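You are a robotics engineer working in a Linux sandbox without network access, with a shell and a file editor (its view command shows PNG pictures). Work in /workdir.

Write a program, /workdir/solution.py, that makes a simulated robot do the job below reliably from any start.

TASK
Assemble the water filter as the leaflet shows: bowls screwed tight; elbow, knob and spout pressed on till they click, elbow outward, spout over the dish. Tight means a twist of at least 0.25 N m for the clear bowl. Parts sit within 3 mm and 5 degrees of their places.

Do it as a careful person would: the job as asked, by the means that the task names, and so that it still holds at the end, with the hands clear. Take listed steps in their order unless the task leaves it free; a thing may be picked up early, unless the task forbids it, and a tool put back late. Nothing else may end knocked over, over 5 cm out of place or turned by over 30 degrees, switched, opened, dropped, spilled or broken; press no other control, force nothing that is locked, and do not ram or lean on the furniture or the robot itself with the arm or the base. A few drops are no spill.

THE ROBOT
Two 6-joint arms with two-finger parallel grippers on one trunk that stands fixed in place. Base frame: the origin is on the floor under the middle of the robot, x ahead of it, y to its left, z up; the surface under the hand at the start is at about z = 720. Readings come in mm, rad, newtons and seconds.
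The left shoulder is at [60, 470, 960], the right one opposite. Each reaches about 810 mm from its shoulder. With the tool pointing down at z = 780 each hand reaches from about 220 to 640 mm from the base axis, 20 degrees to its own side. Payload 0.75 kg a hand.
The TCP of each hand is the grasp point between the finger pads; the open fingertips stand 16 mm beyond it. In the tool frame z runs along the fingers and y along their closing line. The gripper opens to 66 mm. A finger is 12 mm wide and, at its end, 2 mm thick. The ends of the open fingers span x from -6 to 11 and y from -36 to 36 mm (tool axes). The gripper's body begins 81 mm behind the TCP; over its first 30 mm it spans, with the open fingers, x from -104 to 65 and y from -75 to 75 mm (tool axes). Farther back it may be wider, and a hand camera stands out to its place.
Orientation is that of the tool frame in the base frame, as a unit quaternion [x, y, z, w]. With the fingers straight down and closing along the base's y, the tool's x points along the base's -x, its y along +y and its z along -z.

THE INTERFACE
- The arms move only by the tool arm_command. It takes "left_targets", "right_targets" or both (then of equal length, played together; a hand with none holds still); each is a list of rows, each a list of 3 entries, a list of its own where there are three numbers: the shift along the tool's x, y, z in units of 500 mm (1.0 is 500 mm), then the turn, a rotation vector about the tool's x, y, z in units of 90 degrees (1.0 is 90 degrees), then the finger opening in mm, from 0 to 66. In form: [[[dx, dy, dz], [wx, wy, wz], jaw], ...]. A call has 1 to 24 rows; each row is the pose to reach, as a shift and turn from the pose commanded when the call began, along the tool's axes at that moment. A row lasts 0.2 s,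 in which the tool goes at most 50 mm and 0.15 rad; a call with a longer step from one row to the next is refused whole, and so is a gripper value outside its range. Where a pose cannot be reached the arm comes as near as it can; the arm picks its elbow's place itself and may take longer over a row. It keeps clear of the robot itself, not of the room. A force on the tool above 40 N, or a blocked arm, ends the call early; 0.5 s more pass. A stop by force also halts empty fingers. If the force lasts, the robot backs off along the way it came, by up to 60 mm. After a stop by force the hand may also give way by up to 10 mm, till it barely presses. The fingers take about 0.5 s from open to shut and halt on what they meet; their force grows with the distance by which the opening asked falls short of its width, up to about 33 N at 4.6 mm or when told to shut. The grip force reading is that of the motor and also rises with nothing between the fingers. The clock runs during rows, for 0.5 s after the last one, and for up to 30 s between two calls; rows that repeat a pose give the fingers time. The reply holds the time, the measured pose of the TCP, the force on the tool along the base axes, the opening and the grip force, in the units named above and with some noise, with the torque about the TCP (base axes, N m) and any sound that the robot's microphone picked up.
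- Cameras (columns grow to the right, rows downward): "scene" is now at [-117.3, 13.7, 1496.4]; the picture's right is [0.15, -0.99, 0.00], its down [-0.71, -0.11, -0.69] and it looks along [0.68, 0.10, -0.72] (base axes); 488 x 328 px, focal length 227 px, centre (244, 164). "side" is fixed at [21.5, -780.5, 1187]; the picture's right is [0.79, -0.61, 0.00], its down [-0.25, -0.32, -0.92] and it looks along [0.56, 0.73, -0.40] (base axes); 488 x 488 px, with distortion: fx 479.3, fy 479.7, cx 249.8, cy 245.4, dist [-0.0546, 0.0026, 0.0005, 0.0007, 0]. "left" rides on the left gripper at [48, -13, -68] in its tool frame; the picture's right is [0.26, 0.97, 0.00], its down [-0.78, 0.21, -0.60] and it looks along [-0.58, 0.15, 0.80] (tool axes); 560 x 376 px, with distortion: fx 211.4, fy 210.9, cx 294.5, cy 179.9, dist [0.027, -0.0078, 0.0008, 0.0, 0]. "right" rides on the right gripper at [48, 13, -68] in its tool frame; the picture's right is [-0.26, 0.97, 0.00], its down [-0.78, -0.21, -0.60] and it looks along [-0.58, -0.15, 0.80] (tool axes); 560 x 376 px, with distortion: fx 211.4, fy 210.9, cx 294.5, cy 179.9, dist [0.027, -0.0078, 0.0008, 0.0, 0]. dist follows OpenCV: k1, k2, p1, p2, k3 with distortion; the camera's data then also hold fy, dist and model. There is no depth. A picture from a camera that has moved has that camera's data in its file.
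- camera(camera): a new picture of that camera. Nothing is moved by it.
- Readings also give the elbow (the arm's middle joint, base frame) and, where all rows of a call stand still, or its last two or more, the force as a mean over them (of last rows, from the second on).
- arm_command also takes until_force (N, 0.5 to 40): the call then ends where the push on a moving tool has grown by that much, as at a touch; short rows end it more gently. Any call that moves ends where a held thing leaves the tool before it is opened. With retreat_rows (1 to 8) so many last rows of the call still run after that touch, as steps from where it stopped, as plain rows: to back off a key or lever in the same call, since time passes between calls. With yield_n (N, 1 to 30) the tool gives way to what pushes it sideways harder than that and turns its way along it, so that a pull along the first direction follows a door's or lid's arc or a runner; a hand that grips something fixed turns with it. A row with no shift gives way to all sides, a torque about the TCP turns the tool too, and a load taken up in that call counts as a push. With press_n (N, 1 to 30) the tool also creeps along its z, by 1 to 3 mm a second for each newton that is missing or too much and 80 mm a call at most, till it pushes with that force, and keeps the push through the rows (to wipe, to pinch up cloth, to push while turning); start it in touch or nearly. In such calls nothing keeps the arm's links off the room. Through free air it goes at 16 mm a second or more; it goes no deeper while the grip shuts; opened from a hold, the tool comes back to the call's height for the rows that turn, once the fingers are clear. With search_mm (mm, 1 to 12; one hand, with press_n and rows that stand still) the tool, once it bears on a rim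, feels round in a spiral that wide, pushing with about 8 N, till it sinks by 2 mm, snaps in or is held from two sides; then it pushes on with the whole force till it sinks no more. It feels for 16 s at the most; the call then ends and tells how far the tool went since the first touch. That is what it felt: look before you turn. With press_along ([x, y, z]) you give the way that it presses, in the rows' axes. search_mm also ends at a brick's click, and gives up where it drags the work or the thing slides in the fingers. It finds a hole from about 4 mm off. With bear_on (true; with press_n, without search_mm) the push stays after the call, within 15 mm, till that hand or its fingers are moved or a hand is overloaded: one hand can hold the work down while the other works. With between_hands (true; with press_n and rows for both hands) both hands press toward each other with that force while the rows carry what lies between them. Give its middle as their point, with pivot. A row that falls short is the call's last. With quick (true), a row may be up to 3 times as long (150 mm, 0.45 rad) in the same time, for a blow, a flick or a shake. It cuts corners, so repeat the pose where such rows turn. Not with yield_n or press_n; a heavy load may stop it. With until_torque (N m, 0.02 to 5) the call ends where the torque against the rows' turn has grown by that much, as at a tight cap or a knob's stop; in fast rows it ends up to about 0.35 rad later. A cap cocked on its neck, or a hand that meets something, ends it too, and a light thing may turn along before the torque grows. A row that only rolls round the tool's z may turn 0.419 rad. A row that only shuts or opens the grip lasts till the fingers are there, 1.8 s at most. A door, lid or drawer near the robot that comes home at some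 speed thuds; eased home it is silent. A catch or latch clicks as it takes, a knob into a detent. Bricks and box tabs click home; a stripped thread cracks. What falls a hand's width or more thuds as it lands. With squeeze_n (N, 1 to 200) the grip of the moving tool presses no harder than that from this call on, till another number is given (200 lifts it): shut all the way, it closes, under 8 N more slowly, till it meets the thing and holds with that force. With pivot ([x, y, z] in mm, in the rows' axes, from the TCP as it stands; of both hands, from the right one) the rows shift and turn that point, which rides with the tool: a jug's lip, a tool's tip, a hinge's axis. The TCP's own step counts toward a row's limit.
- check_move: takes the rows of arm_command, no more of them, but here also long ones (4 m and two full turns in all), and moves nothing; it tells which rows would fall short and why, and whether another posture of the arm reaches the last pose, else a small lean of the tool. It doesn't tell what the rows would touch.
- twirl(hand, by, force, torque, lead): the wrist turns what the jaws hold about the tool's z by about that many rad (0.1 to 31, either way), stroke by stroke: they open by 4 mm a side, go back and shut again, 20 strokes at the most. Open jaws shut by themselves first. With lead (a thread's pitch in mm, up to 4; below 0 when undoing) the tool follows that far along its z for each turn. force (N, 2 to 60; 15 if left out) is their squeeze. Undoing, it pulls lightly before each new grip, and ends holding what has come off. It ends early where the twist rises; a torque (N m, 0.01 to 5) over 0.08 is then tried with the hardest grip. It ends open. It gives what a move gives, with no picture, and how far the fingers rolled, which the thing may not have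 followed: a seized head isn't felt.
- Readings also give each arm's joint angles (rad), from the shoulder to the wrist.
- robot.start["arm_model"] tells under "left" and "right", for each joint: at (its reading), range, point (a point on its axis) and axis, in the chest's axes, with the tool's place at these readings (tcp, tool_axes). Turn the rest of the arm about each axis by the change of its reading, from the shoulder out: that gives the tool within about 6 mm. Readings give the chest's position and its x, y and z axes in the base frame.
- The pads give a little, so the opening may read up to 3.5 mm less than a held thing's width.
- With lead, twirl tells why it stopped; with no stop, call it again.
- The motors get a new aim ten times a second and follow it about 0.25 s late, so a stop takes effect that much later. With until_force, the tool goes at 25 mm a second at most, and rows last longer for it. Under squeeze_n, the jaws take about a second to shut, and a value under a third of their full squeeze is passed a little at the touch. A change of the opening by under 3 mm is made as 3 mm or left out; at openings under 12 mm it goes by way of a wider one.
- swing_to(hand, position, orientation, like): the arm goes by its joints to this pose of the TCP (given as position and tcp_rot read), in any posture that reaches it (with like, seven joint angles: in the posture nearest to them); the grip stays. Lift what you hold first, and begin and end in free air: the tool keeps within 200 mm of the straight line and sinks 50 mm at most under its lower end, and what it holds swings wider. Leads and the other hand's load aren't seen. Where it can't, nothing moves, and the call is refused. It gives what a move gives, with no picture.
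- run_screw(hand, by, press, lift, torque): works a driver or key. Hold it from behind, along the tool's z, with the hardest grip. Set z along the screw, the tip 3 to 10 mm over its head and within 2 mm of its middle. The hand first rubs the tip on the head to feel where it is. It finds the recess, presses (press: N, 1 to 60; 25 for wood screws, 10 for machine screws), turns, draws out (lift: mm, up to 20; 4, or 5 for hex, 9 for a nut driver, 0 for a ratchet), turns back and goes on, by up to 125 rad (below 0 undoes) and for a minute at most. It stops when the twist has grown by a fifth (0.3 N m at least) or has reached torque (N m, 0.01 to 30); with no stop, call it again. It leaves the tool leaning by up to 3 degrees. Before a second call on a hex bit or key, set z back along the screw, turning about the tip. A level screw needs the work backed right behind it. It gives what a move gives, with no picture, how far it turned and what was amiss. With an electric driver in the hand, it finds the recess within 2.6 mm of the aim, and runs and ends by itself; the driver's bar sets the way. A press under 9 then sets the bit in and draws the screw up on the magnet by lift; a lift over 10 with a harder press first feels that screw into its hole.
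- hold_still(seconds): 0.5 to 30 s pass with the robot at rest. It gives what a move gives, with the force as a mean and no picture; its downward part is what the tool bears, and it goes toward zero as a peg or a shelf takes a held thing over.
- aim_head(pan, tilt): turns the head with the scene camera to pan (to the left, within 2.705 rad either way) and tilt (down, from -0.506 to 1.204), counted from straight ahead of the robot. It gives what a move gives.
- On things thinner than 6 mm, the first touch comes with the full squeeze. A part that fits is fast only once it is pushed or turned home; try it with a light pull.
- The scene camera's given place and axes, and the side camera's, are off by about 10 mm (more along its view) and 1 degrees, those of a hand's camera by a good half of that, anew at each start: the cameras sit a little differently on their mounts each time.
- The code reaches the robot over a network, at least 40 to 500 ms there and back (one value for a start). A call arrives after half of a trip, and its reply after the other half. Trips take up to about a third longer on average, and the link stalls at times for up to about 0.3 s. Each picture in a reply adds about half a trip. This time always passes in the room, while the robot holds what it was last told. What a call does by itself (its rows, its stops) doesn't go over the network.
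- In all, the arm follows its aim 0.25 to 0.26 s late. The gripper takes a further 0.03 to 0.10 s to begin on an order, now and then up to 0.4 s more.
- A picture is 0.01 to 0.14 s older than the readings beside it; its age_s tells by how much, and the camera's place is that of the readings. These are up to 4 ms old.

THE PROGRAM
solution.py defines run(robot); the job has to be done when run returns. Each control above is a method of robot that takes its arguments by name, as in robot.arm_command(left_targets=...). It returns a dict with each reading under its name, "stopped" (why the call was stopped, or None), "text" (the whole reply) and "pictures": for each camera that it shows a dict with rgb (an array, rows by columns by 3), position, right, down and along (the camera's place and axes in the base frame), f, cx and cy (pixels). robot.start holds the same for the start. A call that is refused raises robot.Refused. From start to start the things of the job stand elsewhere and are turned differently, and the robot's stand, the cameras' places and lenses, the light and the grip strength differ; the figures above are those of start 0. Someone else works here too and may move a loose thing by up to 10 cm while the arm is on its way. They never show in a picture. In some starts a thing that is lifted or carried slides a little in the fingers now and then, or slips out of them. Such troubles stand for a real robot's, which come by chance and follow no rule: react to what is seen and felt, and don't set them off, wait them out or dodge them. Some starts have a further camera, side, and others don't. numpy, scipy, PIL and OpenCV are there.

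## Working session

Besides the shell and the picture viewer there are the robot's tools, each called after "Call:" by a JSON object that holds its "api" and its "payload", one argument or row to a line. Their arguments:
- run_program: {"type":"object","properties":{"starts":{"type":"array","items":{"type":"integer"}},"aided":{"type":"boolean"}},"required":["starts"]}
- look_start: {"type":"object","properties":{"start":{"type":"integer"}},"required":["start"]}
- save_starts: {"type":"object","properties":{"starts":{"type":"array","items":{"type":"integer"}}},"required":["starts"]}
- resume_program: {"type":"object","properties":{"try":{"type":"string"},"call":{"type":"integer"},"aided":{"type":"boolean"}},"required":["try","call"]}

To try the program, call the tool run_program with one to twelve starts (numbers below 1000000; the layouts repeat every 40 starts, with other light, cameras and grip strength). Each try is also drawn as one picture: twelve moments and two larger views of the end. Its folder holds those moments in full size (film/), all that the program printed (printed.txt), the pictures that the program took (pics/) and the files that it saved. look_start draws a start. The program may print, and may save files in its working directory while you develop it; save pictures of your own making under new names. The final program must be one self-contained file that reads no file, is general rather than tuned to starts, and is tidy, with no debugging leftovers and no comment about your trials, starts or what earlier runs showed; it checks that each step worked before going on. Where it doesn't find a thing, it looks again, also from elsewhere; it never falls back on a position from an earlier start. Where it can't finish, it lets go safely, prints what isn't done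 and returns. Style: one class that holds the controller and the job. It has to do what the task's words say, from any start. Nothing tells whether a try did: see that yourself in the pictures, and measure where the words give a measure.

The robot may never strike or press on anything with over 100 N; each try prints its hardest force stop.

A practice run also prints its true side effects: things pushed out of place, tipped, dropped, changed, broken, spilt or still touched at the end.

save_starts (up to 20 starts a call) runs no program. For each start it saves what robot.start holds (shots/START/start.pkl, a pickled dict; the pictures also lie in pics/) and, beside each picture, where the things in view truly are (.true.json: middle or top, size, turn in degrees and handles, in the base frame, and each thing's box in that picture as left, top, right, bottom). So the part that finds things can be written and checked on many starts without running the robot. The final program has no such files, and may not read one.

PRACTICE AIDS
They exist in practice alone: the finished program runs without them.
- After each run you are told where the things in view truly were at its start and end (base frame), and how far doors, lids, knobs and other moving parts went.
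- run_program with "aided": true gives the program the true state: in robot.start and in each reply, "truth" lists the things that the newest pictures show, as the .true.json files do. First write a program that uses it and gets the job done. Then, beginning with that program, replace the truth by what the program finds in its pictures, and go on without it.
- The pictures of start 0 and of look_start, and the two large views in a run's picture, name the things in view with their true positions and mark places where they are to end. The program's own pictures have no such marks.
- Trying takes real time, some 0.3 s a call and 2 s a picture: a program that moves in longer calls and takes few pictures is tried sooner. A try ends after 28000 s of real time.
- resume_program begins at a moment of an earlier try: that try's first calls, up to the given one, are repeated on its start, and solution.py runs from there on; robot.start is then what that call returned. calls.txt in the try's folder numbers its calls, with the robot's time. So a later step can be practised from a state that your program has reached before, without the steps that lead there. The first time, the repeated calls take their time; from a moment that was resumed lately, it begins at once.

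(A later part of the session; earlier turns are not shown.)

```bash
cd /workdir && cat dev/src/f_plan.py
```

```text
    # ------------------------------------------------------------ planning

    def obstacles(self, without=()):
        """The room and pose of all that stands about."""
        things = [(thing.kind.room, thing.pose) for thing in self.things
                  if thing.pose is not None and not any(thing is other for other in without)]
        return [(BASE.room, self.base), (BODY, np.eye(4))] + things

    def in_the_way(self, arm):
        """All that an arm has to keep clear of as it travels."""
        busy = [(HAND, self.tool(other)) for other in self.arms if other is not arm and other.load]
        return self.obstacles([arm.load.thing] if arm.load else []) + self.unseen + busy

    @staticmethod
    def gaps(points, radii, obstacles):
        """The gap between each ball and the nearest obstacle, up to 30 mm."""
        gap = np.minimum(points[..., 2] - TABLE - radii, 30)
        radii, (x, y, z) = np.broadcast_to(radii, gap.shape), np.moveaxis(points, -1, 0).copy()
        reach = radii + 30
        for room, pose in obstacles:
            corners, pad = carry(pose, room.balls[:, :3]), room.balls[:, 3].max() + 2
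            low, high = corners.min(0) - pad, corners.max(0) + pad
            near = (z - reach < high[2]) & (y + reach > low[1]) & (y - reach < high[1])
            near &= (x + reach > low[0]) & (x - reach < high[0])
            if near.any():
                gap[near] = np.minimum(gap[near], distance(room, carry(inv(pose), points[near])) - radii[near])
        return gap

    def clearance(self, arm, q, balls, obstacles):
        """The least gap around the forearm and the balls that ride with the tool, for each posture."""
        frames = links(arm.root + arm.errors[:3], q + arm.errors[3:9])
        points = np.concatenate([carry(frames[-1], balls[:, :3]), carry(frames[2], np.outer((-50, -110, -170), Z))], -2)
        return self.gaps(points, np.r_[balls[:, 3], 40, 40, 40], obstacles).min(-1)

    def swept_balls(self, arm):
        balls = hand_balls(arm.side, min(arm.jaw, 66) if arm.load is None else arm.load.width)
        if arm.load is None:
            return balls
        load = arm.load.thing.kind.room.balls
        return np.r_[balls, np.c_[carry(arm.load.pose, load[:, :3]), load[:, 3]]]

    @staticmethod
    def body_gap(arm, q):
        """How much nearer to its body the robot would let the hand come, roughly."""
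        x, y, z = np.moveaxis(carry(links(arm.root, q)[-1], BODY_GUARD[:, :3]), -1, 0)
        trunk = np.hypot(np.maximum(x - 152, 0), np.maximum(np.abs(z - 800) - 12, 0))
        shoulder = np.hypot(np.maximum(np.hypot(x - arm.root[0], y - arm.root[1]) - 55, 0), np.maximum(z - 1020, 0))
        return (np.minimum(trunk, shoulder) - BODY_GUARD[:, 3]).min(-1)

    def strain(self, arm, q):
        """A cost that grows as a posture nears the arm's limits or the robot's body."""
        room, gap = np.minimum(q - LOW, HIGH - q), self.body_gap(arm, q)
        cost = 2 * (np.maximum(1 - room / [0.3, 0.2, 0.45, 0.4, 0.35, 0.8], 0) ** 2).sum(-1)
        cost += 0.03 * (q[..., 3] ** 2 + q[..., 5] ** 2) + 10 * np.maximum(0.75 - q[..., 2], 0) + 0.3 * np.maximum(15 - gap, 0)
        return np.where((room.min(-1) > 0) & (gap > -14), cost, np.inf)

    def route(self, arm, goal):
        """A fine path in joint space that keeps clear of everything, through random waypoints if need be.

        Away from its ends it stays above the loose parts, since any of them may have been moved.
        """
        ends, balls = np.array([self.joints(arm), goal]), self.swept_balls(arm)
        obstacles, lever = self.in_the_way(arm), [600, 600, 500, 200, 280, 110]

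        def room(q):
            height = (carry(self.tool(arm, q), balls[:, :3])[..., 2] - balls[:, 3]).min(-1) - TABLE
            return np.stack([self.clearance(arm, q, balls, obstacles), self.body_gap(arm, q), height], -1)

        def is_free(q, widening):
            away = norm((q[..., None, :] - ends) * lever)[..., None]
            return (room(q) >= np.minimum((at_ends + away * widening).min(-2), [18, 18, 110])).all(-1)

        spread = self.random.uniform([-0.2, -0.6, -0.35, -0.2, -0.35, -0.2], [0.2, 0, 0.35, 0.2, 0.35, 0.2], (80, 6))
        share = np.clip(self.random.uniform(-0.7, 1.7, (80, 1)), 0, 1)
        nodes = ends[0] + share * (ends[1] - ends[0]) + spread * self.random.uniform(0.2, 1, (80, 1))
        rises = np.arange(1, 7)[:, None, None]
        raised = [ends + rises * [0, -0.08, 0, 0, 0.04, 0], self.solve(arm, shift(rises * 30 * Z) @ self.tool(arm, ends))]
        nodes = np.clip(np.r_[np.reshape(raised, (-1, 6)), nodes], LOW, HIGH)
        nodes, at_ends = np.r_[ends, [arm.home], nodes[(room(nodes) > [20, 20, 115]).all(1)]], room(ends) - [1, 1, 8]
        for widening in np.array([(0.1, 0.1, 0.45), (0.05, 0.05, 0.2), (0.02, 0.02, 0.05)]):
            lengths = norm((nodes[:, None] - nodes) * lever) + 60
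            for detours in range(600):
                if detours == 40:
                    lengths *= [is_free((node + nodes) / 2, widening) for node in nodes]
                total, before = dijkstra(lengths, indices=1, return_predecessors=True)
                if not np.isfinite(total[0]):
                    break
                stops = [0]
                while stops[-1] != 1:
                    stops.append(before[stops[-1]])
                legs = {leg: np.linspace(*nodes[list(leg)], int(lengths[leg] / 12)) for leg in zip(stops, stops[1:])}
                blocked = [leg for leg, path in legs.items() if not is_free(path, widening).all()]
                if not blocked:
                    return np.concatenate(list(legs.values()))
                for leg in blocked:
                    lengths[leg] = lengths[leg[::-1]] = 0
        raise Trouble('there is no free way for the arm')

    def travel(self, arm, goal):
        """Goes to a posture through free air, the other arm out of the way unless it holds something."""
        for other in self.arms:
            if other is not arm and not other.load and norm(self.joints(other) - other.home) > 0.15:
                self.follow(other, self.route(other, other.home), afresh=not other.adrift)
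                self.swing(other, other.home)
        self.follow(arm, self.route(arm, goal), 30 if arm.load else 42, afresh=not arm.adrift)

    def pose_costs(self, arm, T, width, rise, others):
        """What it costs to bring the open hand to each pose along its fingers, and to raise it from there."""
        q = self.solve(arm, np.stack([T, T @ shift(-STAND_OFF / 2 * Z), T @ shift(-STAND_OFF * Z), shift(rise * Z) @ T]))
        cost = self.strain(arm, q).max(0) + np.where(np.abs(q - q[0]).max((0, -1)) > 1.0, np.inf, 0) + 0.6 * (1 + T[:, 2, 2])
        for stage in range(4):
            live = np.isfinite(cost)
            gap = self.clearance(arm, q[stage, live], hand_balls(arm.side, opening_for(width)), others)
            cost[live] += np.where(gap < 1.2, np.inf, (stage == 0) * 3 / np.maximum(gap, 1))
        return cost

    def handling_costs(self, arm, kind, poses, rise, others, hooked=False, any_yaw=False):
        """For each pose of a thing and each hold on it, a cost and the tool's pose. A round thing is held from its best side."""
        poses = poses[:, None, None] @ spin(2, AROUND if kind.symmetric or any_yaw else [0.0])
        T = poses @ spin(0, HOOK * hooked) @ kind.holds[:, None]
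        cost = np.where(T[..., 2, 2] < 0.2, (self.self_collisions(arm, kind) + kind.penalties / 2)[:, None], np.inf)
        if hooked:
            cost += self.strain(arm, self.solve(arm, poses @ shift([0, 5, -6]) @ spin(0, 0.6 * HOOK) @ kind.holds[:, None])) / 2
        for width in np.unique(kind.widths):
            live = np.argwhere(np.isfinite(cost) & (kind.widths[:, None] == width))
            for batch in (tuple(live[first:first + 3000].T) for first in range(0, len(live), 3000)):
                cost[batch] += self.pose_costs(arm, T[batch], width, rise, others)
        return cost.min(2), np.take_along_axis(T, cost.argmin(2)[..., None, None, None], 2)[:, :, 0]

    @staticmethod
    def self_collisions(arm, kind):
        """Infinite for the holds in which the open hand would touch the thing itself."""
        balls = np.array([hand_balls(arm.side, opening_for(width)) for width in kind.widths])
        gaps = [distance(kind.room, carry(kind.holds @ shift(-back * Z), balls[..., :3])) - balls[..., 3] for back in (0, 15, 30)]
        return np.where(np.min(gaps, (0, 2)) < 2, np.inf, 0)

    def stopovers(self, thing, others):
        """Poses in which a thing can be set down to be taken anew, at roomy places that both hands reach well."""
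        kind = thing.kind
        places = block(np.arange(200, 700, 12.0), np.arange(-500, 500, 12.0), TABLE + 3)
        room = np.min([distance(other, carry(inv(pose), places)) for other, pose in others], 0)
        room = np.minimum(room, inside(self.table, places) - 12)
        room[room < np.abs(kind.room.balls[:, 1]).max() + 16] = -np.inf
        away, sites = np.array([norm(places - arm.root) for arm in self.arms]), []
        own = np.abs(away[norm(thing.pose[:3, 3] - [arm.root for arm in self.arms]).argmin()] - 450)
        roomy = 4 * np.minimum(room, 100)
        for cost in 4 * [away.max(0) - 3 * np.minimum(room, 60), own - roomy, away.max(0) - roomy]:
            best = np.argmin(np.where(room > 0, cost, np.inf))
            if room[best] > 0:
                sites.append(places[best] - 3 * Z)
                room[norm(places - places[best]) < 70] = -np.inf
        poses = [np.zeros((0, 4, 4))]
        for rest in kind.rests[:2 if thing.name == 'spout' else 3]:
            upright = rest[2, 2] > 0.9
            if upright or abs(thing.pose[2, 2]) < 0.5 and (kind.symmetric or rest[2, 1] * thing.pose[2, 1] > 0):
                yaws = spin(2, [0.0] if upright and kind.symmetric else AROUND[::2])
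                turned = yaws @ shift(-carry(rest, kind.middle) * [1, 1, 0]) @ rest
                poses += [shift(site) @ turned for site in (sites[:9] if len(yaws) > 1 and thing.name != 'spout' else sites)]
        poses = np.concatenate(poses)
        points = carry(poses, kind.room.balls[:, :3])
        gap = self.gaps(points + 20 * Z, 16, [(other, shift(20 * Z) @ pose) for other, pose in others])
        return poses[((gap > 0) & (inside(self.table, points) > 20)).all(1)]

    def rack_places(self, ring):
        """The free places on the rack, where a ring can be set down to be taken anew."""
        taken = [other.pose[:3, 3] for other in self.named('ring') if other is not ring and other.pose is not None]
        poses = [rack.pose @ shift([0, y, 12]) for rack in self.named('rack') if rack.pose is not None
                 for y in range(-90, 91, 20)]
        return np.reshape([pose for pose in poses if all(norm(pose[:3, 3] - place) > 64 for place in taken)], (-1, 4, 4))

    def plan(self, thing, seat, later=None, early=False):
        """The next move of a thing toward its seat: the arm, the hold, and where it is taken and put.

        later holds the obstacles as they will be at the thing's turn. An early move is made before they are there.
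        Where there is no better way, the fingertips may graze what the thing lies on.
        """
        kind, now = thing.kind, self.obstacles([thing])
        later, balls, ring = later or now, kind.room.balls, thing.name == 'ring'

        def options(*task):
            return [np.stack(part) for part in zip(*(self.handling_costs(arm, kind, *task) for arm in self.arms))]

        sunk = max(TABLE - (carry(thing.pose, balls[:, :3])[:, 2] - balls[:, 3]).min(), 0)
        for graze in (0, 2, 4):
            poses = np.array([shift((sunk + graze) * Z) @ thing.pose, shift(kind.drop * Z) @ self.base @ seat])
            take, take_at = options(poses[:1], self.lift_for(thing), now if early else later)
            take += graze
            if take.min() < 6:
                break
        for arm, tool in thing.tried:
            side = int(arm.side < 0)
            take[side] += 3 * (norm(untwist(inv(tool) @ take_at[side, 0]) / [150, 150, 150, 1, 1, 1]) < 0.3)
        put, put_at = options(poses[1:], kind.rise - kind.drop, later, ring, thing.name == 'spout')
        put[..., (kind.penalties > 0) & (thing.name in ('ring', 'spout'))] = np.inf
        put[..., kind.widths > 57] += 3  # Held by its collar, a bowl brings the hand close to the table.
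        take[..., kind.penalties == 0] += 20 * (ring and thing.pose[2, 2] < 0.97)  # A leaning ring needs a deep pinch.
        for arm, cost in zip(self.arms, put):
            _, y, z = carry(inv(arm.mount) @ inv(kind.holds), np.zeros(3)).T
            cost += 4 * np.clip((np.abs(y) / np.maximum(z, 1) - 0.45) / 0.3, 0, 1)
        costs = first = np.concatenate([take, put + (np.inf if early else 0)], 1)
        if early or (take + put).min() > (12 if ring else REGRASP + 1.5):
            poses = np.r_[poses, self.rack_places(thing) if ring else self.stopovers(thing, now + later if early else later)]
            costs = np.concatenate([take + np.inf, put, options(poses[2:], LIFT, later)[0] + 8 * ring], 1)
            via, via_at = options(shift(3 * Z) @ poses[2:], LIFT, now if early else later)
            first, put_at = np.concatenate([first, via], 1), np.concatenate([put_at, via_at], 1)
        onward = [(costs[:, i, None] + costs).min((0, 2)) for i in range(1, len(poses))]
        legs = np.array([(take + first).min((0, 2))] + onward) + REGRASP
        total, before = dijkstra(np.where(np.isfinite(legs), legs, 0).T, indices=1, return_predecessors=True)
        if not np.isfinite(total[0]):
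            return NS(cost=np.inf)
        to = before[0]
        side, hold = np.unravel_index((take[:, 0] + first[:, to]).argmin(), take[:, 0].shape)
        return NS(cost=total[0] - REGRASP, thing=thing, arm=self.arms[side], width=kind.widths[hold], seat=seat,
                  grip=inv(poses[0]) @ take_at[side, 0, hold], put=put_at[side, to - 1, hold],
                  stopover=None if to == 1 else poses[to])

    def outlook(self, thing):
        """A part's seat, and the obstacles as they will be at its turn."""
        turn = max(index for index, (name, _) in enumerate(STEPS) if name == thing.name)
        gone = [thing] + [other for name, _ in STEPS[:turn] for other in self.named(name)]
        return STEPS[turn][1], self.obstacles(gone) + [(KINDS[name].room, self.base @ seat) for name, seat in STEPS[:turn]]

    def next_move(self, things, seat):
        """The best move, if any, of one of these like parts toward a seat, or else of another part that is in their way.

        Rings go straight to their necks, so they are shared out among all the free ones.
        """
        things = [thing for thing in things if norm((self.base @ seat - thing.pose)[:3, 3]) < 70] or things
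        name, first = things[0].name, things[0]
        if name in CANDLES and first.pose[2, 2] < 0.5:
            cost, first.pose = self.plan(first, seat).cost, first.pose @ END_FOR_END
            if self.plan(first, seat).cost > cost:
                first.pose = first.pose @ END_FOR_END
        moves = [self.plan(thing, seat) for thing in things]
        free = [neck for neck in self.free_seats('ring') if neck is not seat]
        costs = [[move.cost for move in moves]] + [[min(self.plan(thing, neck).cost, 20) for thing in things] for neck in free]
        order = min(permutations(range(len(things))), key=lambda order: sum(row[i] for row, i in zip(costs, order)))
        if np.isfinite(moves[order[0]].cost):
            return moves[order[0]]
        others = [other for other in self.things
                  if other.name in MOVABLE - {name} and other.seat is None and other.pose is not None]
        for thing, other in product(things, others):
            near = norm((other.pose - thing.pose)[:3, 3]) < 220
            if near and np.isfinite(self.plan(thing, seat, self.obstacles([thing, other])).cost):
                move = self.plan(other, *self.outlook(other), early=True)
                if np.isfinite(move.cost):
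                    return move
        return None

    def plan_shove(self, thing):
        """How the fingertips best push a thing along the table, toward where it is easier to take."""
        kind, others, middle = thing.kind, self.obstacles([thing]), carry(thing.pose, thing.kind.middle)
        axis = thing.pose[:3, 0 if abs(thing.pose[2, 2]) > 0.7 else 2]
        heading, length = mesh(np.arctan2(axis[1], axis[0]) + AROUND[::2], (40, 80, 120, 160, 200))
        ways = spin(2, heading)[:, :3, 0] * length[:, None]
        balls, ends = kind.room.balls, shift(ways) @ thing.pose
        raised = shift(np.linspace(0, 1, 9)[:, None, None] * ways + 30 * Z) @ thing.pose
        gap = self.gaps(carry(raised, balls[:, :3]), balls[:, 3], [(room, shift(30 * Z) @ pose) for room, pose in others]).min(-1)
        free = (gap > np.minimum(gap[0] - 2, 2)).all(0) & (inside(self.table, carry(ends, balls[:, :3])) > 30).all(1)
        ways_up = [UPRIGHT, END_FOR_END] if thing.name in CANDLES and thing.pose[2, 2] < 0.5 else [UPRIGHT]
        take = np.min([self.handling_costs(arm, kind, shift(2 * Z) @ ends @ way_up, LIFT, others)[0].min(1)
                       for arm, way_up in product(self.arms, ways_up)], 0)
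        worth = np.where(free, take + length / 60 + 2 * np.abs(np.sin(heading - heading[0])), np.inf)
        turns = pointing(np.zeros(3), *np.radians(mesh(range(0, 360, 30), range(0, 61, 15), range(0, 360, 45))))
        for way in (ways[index] for index in np.argsort(worth) if np.isfinite(worth[index])):
            behind = middle - np.arange(120)[:, None] * unit(way)
            tip = behind[np.flatnonzero(distance(kind.room, carry(inv(thing.pose), behind)) < 14).max(initial=0)]
            starts, options = shift([*tip[:2], np.clip(tip[2], TABLE + 7, TABLE + 19)]) @ turns @ shift(-TIP), []
            for arm in self.arms:
                cost = self.pose_costs(arm, starts, 0, LIFT, self.obstacles())
                for length in np.arange(norm(way), 30, -20)[::-1]:
                    part = length * unit(way)
                    cost = np.maximum(cost, self.pose_costs(arm, shift(part) @ starts, 0, LIFT, others))
                    options.append(NS(cost=cost.min() + norm(way - part) / 20, thing=thing, arm=arm, way=part,
                                      start=starts[cost.argmin()]))
            shove = min(options, key=lambda option: option.cost)
            if shove.cost < 10:
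                return shove
        return None

    def plan_turn(self, thing):
        """The arm, the hold and the yaws by which a part that stands on its peg is best turned toward its place."""
        kind, seat, moves = ON_PEG[thing.name], self.base @ thing.seat, []
        yaw = yaw_of(inv(seat) @ thing.pose)
        for end in [yaw] if kind.symmetric else [0, np.copysign(2 * np.pi, yaw)]:
            yaws = np.linspace(yaw, end, int(abs(yaw - end) / 0.2) + 2)
            to_do = np.where(yaws == end, 0, np.where(np.abs(yaws - yaw) > 0.4, REGRASP + 2 * np.abs(yaws - end), np.inf))
            for arm in self.arms:
                cost, tools = self.handling_costs(arm, kind, seat @ spin(2, yaws), 10, self.obstacles([thing]))
                cost = np.maximum.accumulate(cost) + to_do[:, None] + abs(yaw - end) / 3
                cost += 6 * thing.pressed * (kind.holds[:, 2, 3] > 90)
                last, hold = np.unravel_index(cost.argmin(), cost.shape)
                moves.append(NS(cost=cost.min(), thing=thing, arm=arm, width=kind.widths[hold], yaws=yaws[:last + 1],
                                grip=inv(seat @ spin(2, yaw)) @ tools[0, hold], arrives=yaws[last] == end))
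        move = min(moves, key=lambda move: move.cost)
        if not np.isfinite(move.cost):
            raise Trouble(f'no hand can press the {thing.name} on')
        return move

    def lift_for(self, thing):
        """How far a thing has to go straight up to be clear."""
        return max(thing.kind.rise, LIFT) if distance(BASE.room, (inv(self.base) @ thing.pose)[:3, 3]) < 8 else LIFT

    def best_pose(self, poses, costs, opening, thing):
        """The arm and the one of these tool poses that are best for working on a thing from above."""
        options = []
        for arm in self.arms:
            q = self.solve(arm, shift(np.outer((0, LIFT), Z))[:, None] @ poses)
            gap = self.clearance(arm, q, hand_balls(arm.side, opening), self.obstacles([thing])).min(0)
            total = costs + self.strain(arm, q).max(0) + np.where(gap < 1, np.inf, 3 / np.maximum(gap, 1))
            options += zip(total, [arm] * len(poses), poses)
        cost, arm, pose = min(options, key=lambda option: option[0])
        if not np.isfinite(cost):
            raise Trouble(f'no hand can get at the {thing.name}')
        return arm, pose

    def stroke_for(self, bowl):
        """The arm and the tool's poses, seen from the seat, for a long stroke round a bowl with the hand as upright as can be."""
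        tilts, options = np.radians(np.arange(-35, 36, 7)), []
        T = spin(2, -np.radians(np.arange(0, 500, 10))) @ (pointing(80 * Z, 0, tilts) @ shift(-8 * Z))[:, None]
        for arm in self.arms:
            q = self.solve(arm, shift(np.outer((0, 35), Z))[:, None, None] @ self.base @ bowl.seat @ T)
            gap = self.clearance(arm, q, hand_balls(arm.side, 66), self.obstacles([bowl])).min(0)
            cost = self.strain(arm, q).max(0) + 4 * np.abs(tilts)[:, None] + np.where(gap < 4, np.inf, 3 / np.maximum(gap, 1))
            for count in (14, 11, 8, 5):
                worst = np.lib.stride_tricks.sliding_window_view(cost, count, 1).max(-1) + 10 / count
                tilt, first = np.unravel_index(worst.argmin(), worst.shape)
                options.append((worst.min(), arm, T[tilt, first:first + count]))
        cost, arm, stroke = min(options, key=lambda option: option[0])
        if not np.isfinite(cost):
            raise Trouble('no hand can turn the bowl')
        self.note('stroke', arm.name, cost, len(stroke), np.degrees(angle(stroke[0, :3, 2], -Z)))
        return arm, stroke
```

```bash
cd /workdir && sed -n 1,290p dev/src/g_handle.py
```

```text
    # ------------------------------------------------------------ taking and putting

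    def screens(self, thing):
        """The shapes that may hide a thing, or the base, from a camera."""
        near = [(other.kind.form, other.pose) for other in self.things
                if other is not thing and other.pose is not None and other.name != 'ring']
        return near + ([(BASE.form, self.base)] if thing else [])

    def refit(self, views, thing, guess, mm, degrees, reaches):
        """Fits a resting thing that may be off by mm sideways and upward, and by degrees of tilt and yaw."""
        known = belief(np.repeat(mm, (2, 1)), np.repeat(degrees, (2, 1)), inv(guess) @ shift(guess[:3, 3]))
        return fit(views, thing.kind.form, guess, known, reaches, self.screens(thing))

    def grip(self, move):
        """Looks at a thing from ever closer and grips it."""
        arm, thing, hold = move.arm, move.thing, move.grip
        arm.jaw, thing.in_doubt = opening_for(move.width), True
        height, tilt = dict(spout=(1.3, 1), elbow=(1.5, 4), ring=(4, 4)).get(thing.name, (1.5, 1.5))
        self.travel(arm, self.solve(arm, thing.pose @ hold @ shift(-STAND_OFF * Z)))
        for back, slide, reaches in ((25, 10, (14, 8, 5, 3, 2)), (0, 3, (6, 3, 2))):
            view = self.look(arm)
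            result = self.refit([view], thing, thing.pose, (slide if thing.seat is None else 1.5, height), (tilt, slide), reaches)
            self.note('close', thing.name, result.share, result.count, untwist(inv(thing.pose) @ result.pose) * [1, 1, 1, 57, 57, 57], view=view, fits=[result])
            if result.share < thing.kind.clarity:
                raise Trouble(f'the {thing.name} is not where it was')
            thing.pose = result.pose
            if back:
                self.glide(arm, thing.pose @ hold @ shift(-back * Z))
        goal = thing.pose @ hold
        too_low = max(TABLE + 1 - carry(goal, hand_balls(arm.side, arm.jaw)[:, :3])[:, 2].min(), 0)
        goal[2, 3] += too_low
        try:
            self.arrive(arm, goal, 8 * Z, goal[:3, 2], 0.9)
        except OutOfReach:
            if norm((self.tool(arm) - goal)[:3, 3]) > move.width / 3:
                raise
        if too_low > 2:
            self.press(arm, 1, 4)
        self.set_jaw(arm, 0, squeeze_n=200)
        self.note('gripped', self.reading(arm, 'width'), self.reading(arm, 'grasp_force'))
        if not max(move.width - 7, 1.5) < self.reading(arm, 'width') < move.width + 1.8:
            raise Trouble(f'the fingers missed the {thing.name}')
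        if thing.kind.symmetric and move.width > 15:  # Just as firm, but the jaws won't snap shut and topple it if it slips.
            arm.jaw = self.reading(arm, 'width') - 5.5
        pose = inv(self.tool(arm)) @ thing.pose
        pose[1, 3] -= carry(pose @ hold, PAD)[1]
        arm.load = NS(thing=thing, pose=pose, width=move.width, origin=self.tool(arm), floor=bottom(thing.kind.room, thing.pose))

    def is_gripping(self, arm):
        return self.reading(arm, 'width') > 1.5 and self.reading(arm, 'grasp_force') > 10

    def check_load(self, arm):
        """Sees how the load sits between the pads, where it may have slid or swung."""
        load, view = arm.load, self.look(arm)
        if not (self.is_gripping(arm) and load.width - 7 < view.width < load.width + 4):
            raise Trouble(f'the {load.thing.name} has slipped')
        guess, pads, kind = view.tool @ load.pose, inv(load.pose) @ shift(PAD), load.thing.kind
        if load.thing.name == 'spout' and load.thing.seat is not None:
            yaws = np.radians(np.arange(-14, 15, 2))[:, None]
            result = fit_arc([view], kind, guess @ spin(2, yaws), 0.5 * np.abs(yaws))
            load.seen = result.merit > 0.5
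        else:
            mm, degrees = ((2, 0.4, 2), (2, 3, 1.5)) if load.thing.name == 'spout' else ((3, 0.4, 3), (1.5, 5, 1.5))
            known = belief(mm, degrees, pads)
            results = [fit([view], kind.form, guess, known, reaches) for reaches in ((4, 3, 2), (16, 9, 5, 3, 2))]
            result, enough = max(results, key=lambda result: result.count), min(kind.clarity, 0.4)
            if result.share < enough and load.thing.name not in ('spout', 'ring'):
                result = fit([view], kind.form, guess, belief((10, 0.4, 10), (1.5, 20, 1.5), pads), (30, 22, 16, 9, 5, 3, 2))
            elif load.thing.name == 'elbow':
                result = fit([view], kind.form, result.pose, known, (4, 3, 2))
            load.seen = result.share > enough
        self.note('held', load.thing.name, result.share, result.count, untwist(inv(guess) @ result.pose) * [1, 1, 1, 57, 57, 57], self.reading(arm, 'width'), view=view, fits=[result])
        if load.seen:
            load.pose = inv(view.tool) @ result.pose
        load.thing.pose = view.tool @ load.pose
        return view

    def check_swing(self, arm):
        """Sees from the other hand how the spout has swung between the pads, since their own camera looks along that swing.

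        Tells whether to go on: not if the spout is missing from a clear view, unless new grips have not helped.
        """
        load, view = arm.load, self.look(self.arms[arm.side > 0])
        guess, hinge = self.tool(arm) @ load.pose, inv(load.pose) @ shift(PAD) @ spin(0, np.pi / 2)
        swings = np.radians(np.arange(-44, 45, 2))[:, None]
        yaws, slides = mesh(np.radians(np.arange(-15, 16, 3)), range(-10, 11, 2))
        starts = guess @ hinge @ spin(2, swings) @ inv(hinge) @ spin(2, yaws) @ shift(np.outer(slides, Z))
        doubts = 0.2 * np.abs(swings) + 0.15 * np.abs(yaws) + np.abs(slides) / 300
        result = fit_arc([view], load.thing.kind, starts, doubts, self.screens(load.thing))
        swing = untwist(inv(guess @ hinge) @ result.pose @ hinge)[5]
        self.note('swing', result.merit, result.share, np.degrees(swing), untwist(inv(guess) @ result.pose) * [1, 1, 1, 57, 57, 57], view=view, fits=[result], extra=dict(guess=guess, hinge=hinge))
        seen = result.merit > 0.65
        if seen:
            load.pose = load.pose @ hinge @ spin(2, swing) @ inv(hinge)
        return seen or visibility(view, carry(guess, load.thing.kind.room.balls[:, :3])) < 0.7 or len(load.thing.tried) > 4

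    def watch(self, arm):
        """Brings the other hand to where it sees what this one holds."""
        other, tool = self.arms[arm.side > 0], self.tool(arm)
        other.jaw, arm.load.thing.pose = 66.0, tool @ arm.load.pose
        target = carry(arm.load.thing.pose, [20, 0, 60])
        tour = self.viewpoints(other, target[None], 12, (190, 380), 1.3)
        if tour:
            sights = target - (self.tool(other, np.array(tour)) @ other.mount)[:, :3, 3]
            with suppress(OutOfReach):
                self.travel(other, tour[np.argmax(norm(cross(sights, cross(tool[:3, 1], Z))) / dot(sights, sights))])
        if not self.check_swing(arm):
            raise Trouble('the spout does not show where it should in the fingers')

    def track_base(self, *views):
        """Follows the base, which slides under a light push, and all that sits on it. Returns its pose as the views have it."""
        result = fit(views, BASE.form, self.base, belief((4, 4, 2), (0.4, 0.4, 0.8)), (10, 6, 3, 2), self.screens(None))
        in_sight = sum(len(edges.points) for edges in result.edges)
        if len(views) == 1 and (in_sight < 25 or in_sight < 90 and 0.25 < result.share < 0.7):
            self.note('weak base', in_sight, result.share)
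            return self.base
        if result.share < 0.7:
            starts = [*self.base @ shift(circle(16, 0, 6))] + ([self.spot_base(views)] if len(views) > 1 else [])
            known = belief((15, 15, 2), (0.4, 0.4, 4))
            results = [fit(views, BASE.form, start, known, (24, 16, 10, 6, 3, 2), self.screens(None)) for start in starts]
            result = max([result] + [other for other in results if other.count > 35], key=lambda result: result.merit)
        self.note('base', result.share, result.count, untwist(inv(self.base) @ result.pose) * [1, 1, 1, 57, 57, 57], view=views[0], fits=[result])
        if result.share < 0.5:
            raise Trouble('the base is not where it was')
        before, self.base = self.base, shift([*result.pose[:2, 3], TABLE]) @ spin(2, yaw_of(result.pose))
        for thing in self.things:
            if thing.seat is not None:
                thing.pose = self.base @ inv(before) @ thing.pose
        return result.pose

    def hover(self, move):
        """Brings the load over where it is to go, and returns the tool pose that would put it there."""
        arm, kind, to_seat = move.arm, move.thing.kind, move.stopover is None
        place, stands_spout = self.base @ move.seat if to_seat else move.stopover, to_seat and move.thing.name == 'spout'
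        if kind.symmetric or stands_spout:
            place = frame(place[:3, 3], place[:3, 2], (move.put @ arm.load.pose)[:3, 0])
        seat, above = inv(self.base) @ place, shift((kind.rise if to_seat else LIFT) * Z)
        self.travel(arm, self.solve(arm, above @ place @ inv(arm.load.pose)))
        if stands_spout:
            self.watch(arm)
        view = self.check_load(arm)
        goal = (self.track_base(view) @ seat if to_seat else place) @ inv(arm.load.pose)
        if stands_spout:
            mouth, leans = shift(arm.load.pose[:3, 3]), np.radians([0, 4, -4, 8, -8])
            goals = goal @ mouth @ spin(1, leans) @ inv(mouth)
            costs = self.pose_costs(arm, goals, move.width, kind.rise, self.obstacles([move.thing])) + 40 * np.abs(leans)
            if costs.min() > 14:
                raise Trouble('the spout has swung too far in the fingers')
            goal = goals[costs.argmin()]
        self.glide(arm, above @ goal)
        return goal

    def back_off(self, arm, way):
        self.glide(arm, shift(way) @ self.tool(arm))
        self.swing(arm, self.joints(arm))

    def release(self, arm):
        load, arm.load = arm.load, None
        load.thing.pose = self.tool(arm) @ load.pose
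        self.set_jaw(arm, opening_for(load.width))
        self.back_off(arm, -STAND_OFF * self.tool(arm)[:3, 2])

    def set_down(self, arm, goal):
        """Lowers the load till it bears, and lets go."""
        self.arrive(arm, shift(8 * Z) @ goal, arm.load.pose[:3, 3], -Z, 2)
        self.press(arm, 4, 7)
        self.release(arm)

    def feel_peg(self, arm, goal):
        """Sets the spout's rim on top of its peg, which tells how far it is from the camera. Returns the goal, set right."""
        load, seat, aside = arm.load, goal @ arm.load.pose, unit(goal[:3, 1] * [1, 1, 0])
        aside *= np.copysign(6.5, aside @ self.base[:3, :3] @ (X - Y))
        self.arrive(arm, shift(aside + 22 * Z) @ goal, load.pose[:3, 3], -Z, 1.2)
        self.press(arm, 3, 9)
        tool = self.tool(arm)
        sight, error = unit((tool @ (load.pose - arm.mount))[:3, 3]), PEG_TOP - DECK - (tool @ load.pose - seat)[2, 3]
        self.note('felt', error, sight, (tool @ load.pose - seat)[:3, 3] - aside, self.reading(arm, 'wrist_force'))
        self.back_off(arm, (9 if error < 11 else 25) * Z)
        if error >= 11:
            raise Trouble('the spout has missed its peg')
        way = 16 * sight[2] * sight + Z
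        load.pose = inv(tool) @ shift(error * way / way[2]) @ tool @ load.pose
        return seat @ inv(load.pose)

    def lower_in(self, move):
        """Lowers the load into its seat or onto its peg, feeling round for it if it stops on the rim.

        That may twist a small part in the fingers, so it is then taken anew, and the spout is after any miss.
        """
        arm, kind, spout = move.arm, move.thing.kind, move.thing.name == 'spout'
        entered, axes = kind.drop + max(kind.mouth / 2, 4) - 2 * (move.thing.name == 'grid'), []

        def offset():
            self.note('lowered', move.thing.name, untwist(inv(seat) @ self.tool(arm) @ arm.load.pose) * [1, 1, 1, 57, 57, 57], self.reading(arm, 'wrist_force'), self.reply['stopped'])
            return (self.tool(arm) @ arm.load.pose - seat)[:3, 3]

        for _ in range(1 if spout else 3):
            goal = self.hover(move)
            seat = goal @ arm.load.pose
            axes.append(arm.load.pose[:3, 2])
            if move.thing.name in PRESS_FITS and angle(axes[0], axes[-1]) > 0.12:
                raise Trouble(f'the {move.thing.name} has swung in the fingers')
            if spout:
                goal = self.feel_peg(arm, goal)
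            self.arrive(arm, shift((kind.mouth + (4 if spout else 7)) * Z) @ goal, arm.load.pose[:3, 3], -Z)
            self.glide(arm, shift((kind.mouth - 3) * Z - offset()) @ self.tool(arm), 4)
            self.press(arm, 4, 9 if spout else 6)
            for _ in range(1 + spout):
                if entered - 2 * spout < offset()[2] < kind.mouth + 14:
                    self.press(arm, 4, 7, search_mm=4)
            upright = not spout or self.check_swing(arm) and (self.tool(arm) @ arm.load.pose)[2, 2] > 0.97
            if move.thing.fast or upright and offset()[2] < entered and norm(offset()[:2]) < (7 if spout else 10):
                return
            self.back_off(arm, (kind.rise - offset()[2]) * Z)
        raise Blocked(f'the {move.thing.name} does not go into its seat')

    def shove(self, things):
        """Pushes one of these parts out of a place where no hand can take it."""
        for thing in things:
            thing.in_doubt = True
        for shove in filter(None, map(self.plan_shove, things)):
            arm, start, way = shove.arm, shove.start, shove.way
            self.note('shove', shove.thing.name, arm.name, shove.cost, start[:3, 3], way)
            arm.jaw = opening_for(0)
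            self.travel(arm, self.solve(arm, start @ shift(-STAND_OFF * Z)))
            self.arrive(arm, start, TIP, start[:3, 2], 2)
            self.glide(arm, shift(way) @ start, 8, until_force=12)
            shove.thing.pose = shift(way) @ shove.thing.pose
            self.back_off(arm, -10 * unit(way) - STAND_OFF * start[:3, 2])
            return
        raise Trouble(f'no hand can bring the {things[0].name} to its seat')

    # ------------------------------------------------------------ the joints of the filter

    def hook_ring(self, move):
        """Hooks the ring's far side over the neck, draws it snug, levels it and lets it fall."""
        arm, goal = move.arm, self.hover(move)
        centre = (goal @ arm.load.pose)[:3, 3]
        held = unit((carry(goal, PAD) - centre) * [1, 1, 0])
        far = frame(centre - 25 * held, Z, held)
        stages = [far @ shift([-slack, 0, NECK_TOP - DECK + height]) @ spin(1, -tilt) @ inv(far) @ goal
                  for tilt, height, slack in ((HOOK, 5, 2.5), (HOOK, -4.5, 2.5), (HOOK, -4.5, -3), (0.62 * HOOK, -4.3, -4))]
        self.arrive(arm, stages[0], arm.load.pose[:3, 3], -Z)
        for stage in stages[1:]:
            self.glide(arm, stage, 3)
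            self.note('hook', untwist(inv(far) @ self.tool(arm) @ inv(goal) @ far) * [1, 1, 1, 57, 57, 57] - [0, 0, NECK_TOP - DECK, 0, 0, 0], self.reading(arm, 'wrist_force'))
        self.relax(arm)
        arm.load = None
        self.set_jaw(arm, 16)
        self.work_loose(arm)
        self.back_off(arm, 20 * Z)

    def work_loose(self, arm):
        """Raises the fingers off a ring. If one is pinched between ring and neck, the hand is rocked till it is free."""
        start = self.tool(arm)
        for attempt in range(7):
            self.glide(arm, shift(20 * Z) @ start)
            self.note('raised', (self.tool(arm) - start)[:3, 3], self.reading(arm, 'wrist_force'))
            if self.tool(arm)[2, 3] > start[2, 3] + 12 and self.reading(arm, 'wrist_force')[2] > -4 - attempt / 3:
                return
            rocking = shift(TIP) @ spin(1, 0.25 * np.sin(np.linspace(0, 2 * np.pi, 17)[1:])) @ shift(-TIP)
            self.send(arm, joints_for(arm.root, links(arm.root, arm.aim)[-1] @ rocking))
            self.note('rocked', (self.tool(arm) - start)[:3, 3], self.reading(arm, 'wrist_force'))
            self.relax(arm)
        raise Trouble('a finger is caught in the ring')

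    def wipe_ring(self, ring, pose):
        """Wipes the high side of a cocked ring off the neck's rim with the shut fingertips.

        If the ring has slid away, its low side is pushed up to the neck instead.
        """
        out = unit(-pose[:3, 2] * [1, 1, 0])
        low = (pose[:3, 3] - ring.pose[:3, 3] - 25 * out) * [1, 1, 0]
        start, way = 25.5 * out + (NECK_TOP - DECK + 8) * Z, 6 * out
        if norm(low) > 30.5:
            start, way = low + 6 * unit(low) + 9 * Z, 26 * unit(low) - low
        spot = frame(ring.pose[:3, 3] + start, Z, way)
        lean, aside, roll = np.radians(mesh((-10, 0, 10, 20, 30), (-30, -15, 0, 15, 30), (0, 180)))
        poses = spot @ spin(0, aside) @ pointing(np.zeros(3), 0, lean, roll) @ shift(-TIP)
        arm, tool = self.best_pose(poses, 3 * np.abs(aside) + 6 * np.abs(lean - 0.1), 0, ring)
        arm.jaw, base = 0.0, self.base
        self.travel(arm, self.solve(arm, shift(30 * Z) @ tool))
        self.arrive(arm, self.track_base(self.look(arm)) @ inv(base) @ tool, TIP, -Z)
        self.press(arm, 3, 4)
        self.note('wipe', carry(inv(spot) @ self.tool(arm), TIP), self.reading(arm, 'wrist_force'))
        self.press(arm, 3, 8, aside=way)
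        self.note('wipe', carry(inv(spot) @ self.tool(arm), TIP), self.reading(arm, 'wrist_force'))
        self.back_off(arm, LIFT * Z + 4 * unit(start * [1, 1, 0]))
```

```bash
cd /workdir && sed -n 290,570p dev/src/g_handle.py
```

```text
    def press_home(self, thing):
        """Takes a part that stands on its peg, turns it toward its place and, once there, presses it on."""
        move = self.plan_turn(thing)
        self.note('turn', move.arm.name, move.cost, np.degrees(move.yaws[[0, -1]]), np.degrees(angle((thing.pose @ move.grip)[:3, 2], -Z)), move.arrives)
        self.grip(move)
        arm, load = move.arm, move.arm.load
        load.origin, as_gripped, eased = None, load.pose, shift((thing.pose[2, 3] - TABLE - DECK + 3) * Z)
        if not (thing.pressed and abs(move.yaws[0]) < 0.06):
            yaws = spin(2, np.linspace(*move.yaws[[0, -1]], 5 * len(move.yaws)))
            self.follow(arm, self.solve(arm, eased @ self.base @ thing.seat @ yaws @ inv(load.pose)), 10)
            for look in range(3 * move.arrives):
                load.pose = as_gripped
                seat = self.track_base(self.check_load(arm)) @ thing.seat @ yaws[-1]
                if look and abs(yaw_of(inv(seat) @ thing.pose)) < np.radians(1.5):
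                    break
                self.settle(arm, eased @ seat @ inv(load.pose), PAD, Z, 1.2)
        if move.arrives:
            self.press(arm, 4, 4)
            self.note('lowered', thing.name, untwist(inv(self.base @ thing.seat) @ self.tool(arm) @ load.pose) * [1, 1, 1, 57, 57, 57], self.reading(arm, 'wrist_force'))
            self.push_till_click(arm)
            thing.pressed = thing.name == 'spout'
        self.release(arm)
        thing.in_doubt = False

    def screw(self, bowl):
        """Runs a bowl down its thread, stroke by stroke, and tightens it. The light grip slips at the thread's end."""
        arm, stroke = self.stroke_for(bowl)
        arm.jaw, turned, twists = 66.0, 0.0, [0.0]
        self.travel(arm, self.solve(arm, shift(35 * Z) @ self.base @ bowl.seat @ stroke[0]))
        sinking = shift(np.outer(np.linspace(0, 1 + PITCH * len(stroke) / 36, len(stroke)), -Z))
        while turned < 5 and len(twists) < 12:
            seat = self.track_base(self.look(arm)) @ bowl.seat
            self.glide(arm, seat @ stroke[0], 8)
            self.settle(arm, seat @ stroke[0], 8 * Z, Z, 1.2)
            self.set_jaw(arm, 0, squeeze_n=12)
            if not 45 < self.reading(arm, 'width') < 56:
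                self.set_jaw(arm, 66)
                break
            stopped = self.follow(arm, self.solve(arm, seat @ sinking @ stroke)[1:], until_torque=0.14)
            count = norm(untwist(inv(seat @ stroke) @ self.tool(arm))[:, 3:]).argmin()
            turned += max(count, 1) / 36
            self.note('stroke', turned, self.twist_felt(arm), self.reading(arm, 'wrist_force'), self.reading(arm, 'width'), bool(stopped))
            if stopped or self.twist_felt(arm) > 0.2:
                twists.append(self.tighten(arm))
            bowl.fast = max(twists) > TIGHT or sum(value > TIGHT_ENOUGH for value in twists) > 2
            self.set_jaw(arm, 66)
            if bowl.fast:
                print(f'A bowl is tight: the wrist read {max(twists):.2f} N m.')
                break
            self.follow(arm, self.solve(arm, seat @ stroke[count::-1]))
        self.back_off(arm, LIFT * Z)

    def tighten(self, arm):
        """Turns on about the bowl's axis in small steps with the full grip. Returns the greatest twist that was kept up."""
        self.set_jaw(arm, 0, squeeze_n=200)
        best = 0.0
        for count in range(24):
            before, T = self.twist_felt(arm), links(arm.root, arm.aim)[-1]
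            step = np.clip(0.8 * GIVE[5] * (TIGHT + 0.06 + 0.01 * count - before), 0.002, 0.012)
            T[:3, :3] = spin(2, -step)[:3, :3] @ T[:3, :3]
            self.send(arm, np.tile(joints_for(arm.root, T), (3, 1)))
            self.note('tighten', self.twist_felt(arm), self.joints(arm)[5] * 57, self.reading(arm, 'wrist_force'), self.reading(arm, 'moment'))
            best = max(best, (before + self.twist_felt(arm)) / 2)
            if best > TIGHT or count > 10 and best < 0.2:
                break
        return best

    def inspect(self, thing):
        """Sees how a thing lies at its seat, from several sides unless a first look from above can tell and is good.

        Tells whether it is in its place, and its pose if it is there at all.
        """
        kind, others, yaw = thing.kind, self.screens(thing), yaw_of(inv(self.base @ thing.seat) @ thing.pose)
        starts, known = [UPRIGHT], belief((1, 1, 4), (1.5, 1.5, 10))
        if thing.name == 'ring':
            starts, known = [UPRIGHT, *COCKED], belief(1, 1.5)
        elif thing.name == 'elbow':
            starts = spin(2, yaw + np.radians([0] if thing.fast else np.arange(-24, 25, 8)))
        for again in [True] if thing.name in ('dish', 'grid', 'spout') else [False, True]:
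            away = np.add((130, 190), kind.middle[2] / 2)
            views = self.views_of(carry(thing.pose, kind.middle), 3, away=away) if again else [self.look(self.last_arm)]
            seat = self.track_base(*views) @ thing.seat
            if thing.name == 'spout':
                starts = seat @ LEANS @ spin(2, np.radians(np.arange(0, 360, 2)))[:, None]
                result = fit_arc(views, kind, starts, 0.15 * angle(LEANS[:, :3, 2], Z), others)
            else:
                results = [fit(views, kind.form, seat @ start, known, (6, 4, 3, 2), others) for start in starts]
                result = max(results, key=lambda result: result.merit)
            error = untwist(inv(seat) @ result.pose)
            self.note('inspect', thing.name, result.share, result.count, error * [1, 1, 1, 57, 57, 57], view=views[0], fits=[result])
            error[2] = max(error[2], error[2] / 2)  # Nothing can lie below its seat.
            seen = result.merit > 0.78 if thing.name == 'spout' else result.share > kind.clarity and result.count > 15
            mm, degrees = (3, 5) if thing.fast else (2.5, 4)
            seated = seen and norm(error[:3]) < mm and norm(error[3:5 if kind.symmetric else 6]) < np.radians(degrees)
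            if seated or again:
                return seated, result.pose if seen else None

    # ------------------------------------------------------------ the job

    def carry_out(self, move):
        """Takes a thing and leaves it in its seat or at a stopover."""
        arm, thing = move.arm, move.thing
        self.note('move', thing.name, arm.name, move.cost, np.degrees(angle((thing.pose @ move.grip)[:3, 2], -Z)), np.degrees(angle(move.put[:3, 2], -Z)), move.width, move.stopover is None)
        thing.tried.append((arm, thing.pose @ move.grip))
        self.grip(move)
        self.glide(arm, shift(self.lift_for(thing) * Z) @ self.tool(arm))
        between_pads = carry(inv(arm.load.pose), PAD)
        self.check_load(arm)
        if len(thing.tried) < 4 and not (arm.load.seen and norm(carry(arm.load.pose, between_pads) - PAD) < 12):
            raise Trouble(f'the {thing.name} does not show where it should in the fingers')
        if move.stopover is not None:
            self.set_down(arm, self.hover(move))
            thing.pose = move.stopover
        else:
            if thing.name == 'ring':
                self.hook_ring(move)
            else:
                self.lower_in(move)
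                arm.load.origin = None
                if thing.name == 'knob' or thing.name == 'elbow' and move.width < 25:
                    self.push_till_click(arm)
                self.release(arm)
            self.assume_seated(thing, move.seat)
        thing.in_doubt = False

    def assume_seated(self, thing, seat):
        place = self.base @ seat
        thing.seat, thing.pose = seat, place if thing.kind.symmetric else frame(place[:3, 3], Z, thing.pose[:3, 0])

    def free_seats(self, name):
        return [seat for part, seat in STEPS if part == name and not any(thing.seat is seat for thing in self.things)]

    def finish(self, thing):
        """Works on a thing that was left in its seat. Tells whether it is done; if it has to be taken anew, it loses its seat."""
        if thing.name == 'bowl' and not thing.fast:
            self.screw(thing)
        seated, pose = self.inspect(thing)
        if thing.fast or seated and thing.name not in PRESS_FITS + ('bowl',):
            if not seated:
                print(f'The {thing.name} is fast, but does not look quite in its place.')
            return True
        if pose is None:
            thing.seat, thing.in_doubt = None, True
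        elif thing.name == 'ring':
            self.wipe_ring(thing, pose)
        elif thing.name in PRESS_FITS:
            thing.pose = pose
            self.press_home(thing)
        elif not seated:
            thing.seat, thing.pose = None, pose
        return False

    def free_hands(self):
        """Puts back what a hand still carries, and draws the hands out from among the parts."""
        for arm in self.arms:
            load = arm.load
            if load and load.origin is not None and self.is_gripping(arm):
                goal = shift(max(load.floor - bottom(load.thing.kind.room, load.origin @ load.pose), 0) * Z) @ load.origin
                self.travel(arm, self.solve(arm, shift(LIFT * Z) @ goal))
                self.set_down(arm, goal)
            arm.load = None
            if self.tool(arm)[2, 3] < TABLE + 190:
                self.set_jaw(arm, opening_for(self.reading(arm, 'width')))
                self.back_off(arm, 15 * Z - 30 * self.tool(arm)[:3, 2])

    def review(self):
        """Looks over the table, and puts in doubt each loose part that does not show where it was."""
        views = [view for arm in self.arms for view in self.overview(arm, 1.0)]
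        for thing in self.things:
            if thing.name in dict(STEPS) and thing.seat is None and thing.pose is not None:
                near = self.nearest_views(views, thing.kind.room, thing.pose)
                thing.in_doubt |= self.refit(near, thing, thing.pose, (3, 1.5), (1.5, 3), (4, 3, 2)).share < 0.42

    def recover(self, mishaps):
        """Frees the hands, and finds the base and all that is in doubt. What was lost over its seat may lie in it."""
        self.free_hands()
        self.track_base(*self.views_of(self.base[:3, 3], 3, 80, (220, 300)))
        if mishaps and isinstance(mishaps[-1], Blocked):
            self.review()
        for thing in self.things:
            if thing.in_doubt and thing.seat is None:
                below = [seat for seat in self.free_seats(thing.name) if mishaps and thing.pose is not None
                         and norm((self.base @ seat - thing.pose)[:2, 3]) < 22]
                if below:
                    self.assume_seated(thing, below[0])
                else:
                    self.seek(thing)
            thing.in_doubt = False

    def persist(self, attempt, *arguments):
        """Repeats an attempt till it tells of success, setting things right after each mishap."""
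        mishaps = []
        for _ in range(16):
            try:
                if self.things and mishaps or any(thing.in_doubt for thing in self.things):
                    self.recover(mishaps)
                if attempt(*arguments):
                    return
                mishaps = []
            except (Trouble, self.robot.Refused) as mishap:
                self.note('trouble', mishap)
                print(f'Mishap: {mishap}.')
                mishaps.append(mishap)
                if len(mishaps) > 5:
                    break
        raise Trouble(mishaps[-1] if mishaps else 'it would not go')

    def loose(self, name):
        """The parts of a kind that are still to be fitted, as far as they can be found."""
        things = [thing for thing in self.named(name) if thing.seat is None]
        if all(thing.pose is None for thing in things):
            self.survey(things)
        if all(thing.pose is None for thing in things):
            raise Trouble(f'the {name} is nowhere to be seen')
        return [thing for thing in things if thing.pose is not None]

    def fit_part(self, name, seat):
        """Takes a step of the leaflet one stage on. Tells whether it is done."""
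        for thing in self.things:
            if thing.seat is seat:
                return self.finish(thing)
        things = self.loose(name)
        move = self.next_move(things, seat)
        if move:
            self.carry_out(move)
        else:
            self.shove(things)
        return False

    def clear_early(self, thing):
        """Moves a part that the growing filter would shut in to a roomier place, while it can still be reached."""
        if thing.pose is None or distance(BASE.room, carry(inv(self.base) @ thing.pose, thing.kind.middle)) > 130:
            return True
        cost = self.plan(thing, *self.outlook(thing)).cost
        move = self.plan(thing, *self.outlook(thing), early=True) if cost > 4.5 else None
        if move and move.cost < cost - 1:
            self.carry_out(move)
        return True

    def prepare(self):
        """Calibrates the arms and finds all that stands on the table."""
        views = self.calibrate()
        self.things = [NS(name=name, kind=KINDS[name], pose=None, seat=None, fast=False, pressed=False, in_doubt=False, tried=[])
                       for name in [*KINDS] + 2 * ['ring', 'bowl']]
        self.survey(self.things, views)
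        self.unseen = []
        return True

    def withdraw(self):
        """Sets down what a hand still carries and takes both hands clear."""
        with suppress(Trouble, self.robot.Refused):
            self.free_hands()
        for arm in self.arms:
            with suppress(Trouble, self.robot.Refused):
                self.travel(arm, arm.home)

    def assemble(self):
        """Does the leaflet's steps in their order, as far as they can be done."""
        to_do = list(STEPS)
        try:
            self.persist(self.prepare)
            for thing in self.things:
                if thing.name in MOVABLE:
                    self.persist(self.clear_early, thing)
            while to_do:
                self.persist(self.fit_part, *to_do[0])
                to_do[:1] = [(thing.name, thing.seat) for thing in self.things
                             if thing.name in PRESS_FITS and thing.seat is not None and not thing.fast]
            print('The filter is assembled.')
        except Trouble as trouble:
            print(f'Stopped: {trouble}. Not fitted: {", ".join(name for name, _ in to_do)}.')
        self.withdraw()


def run(robot):
    FilterAssembly(robot).assemble()
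```

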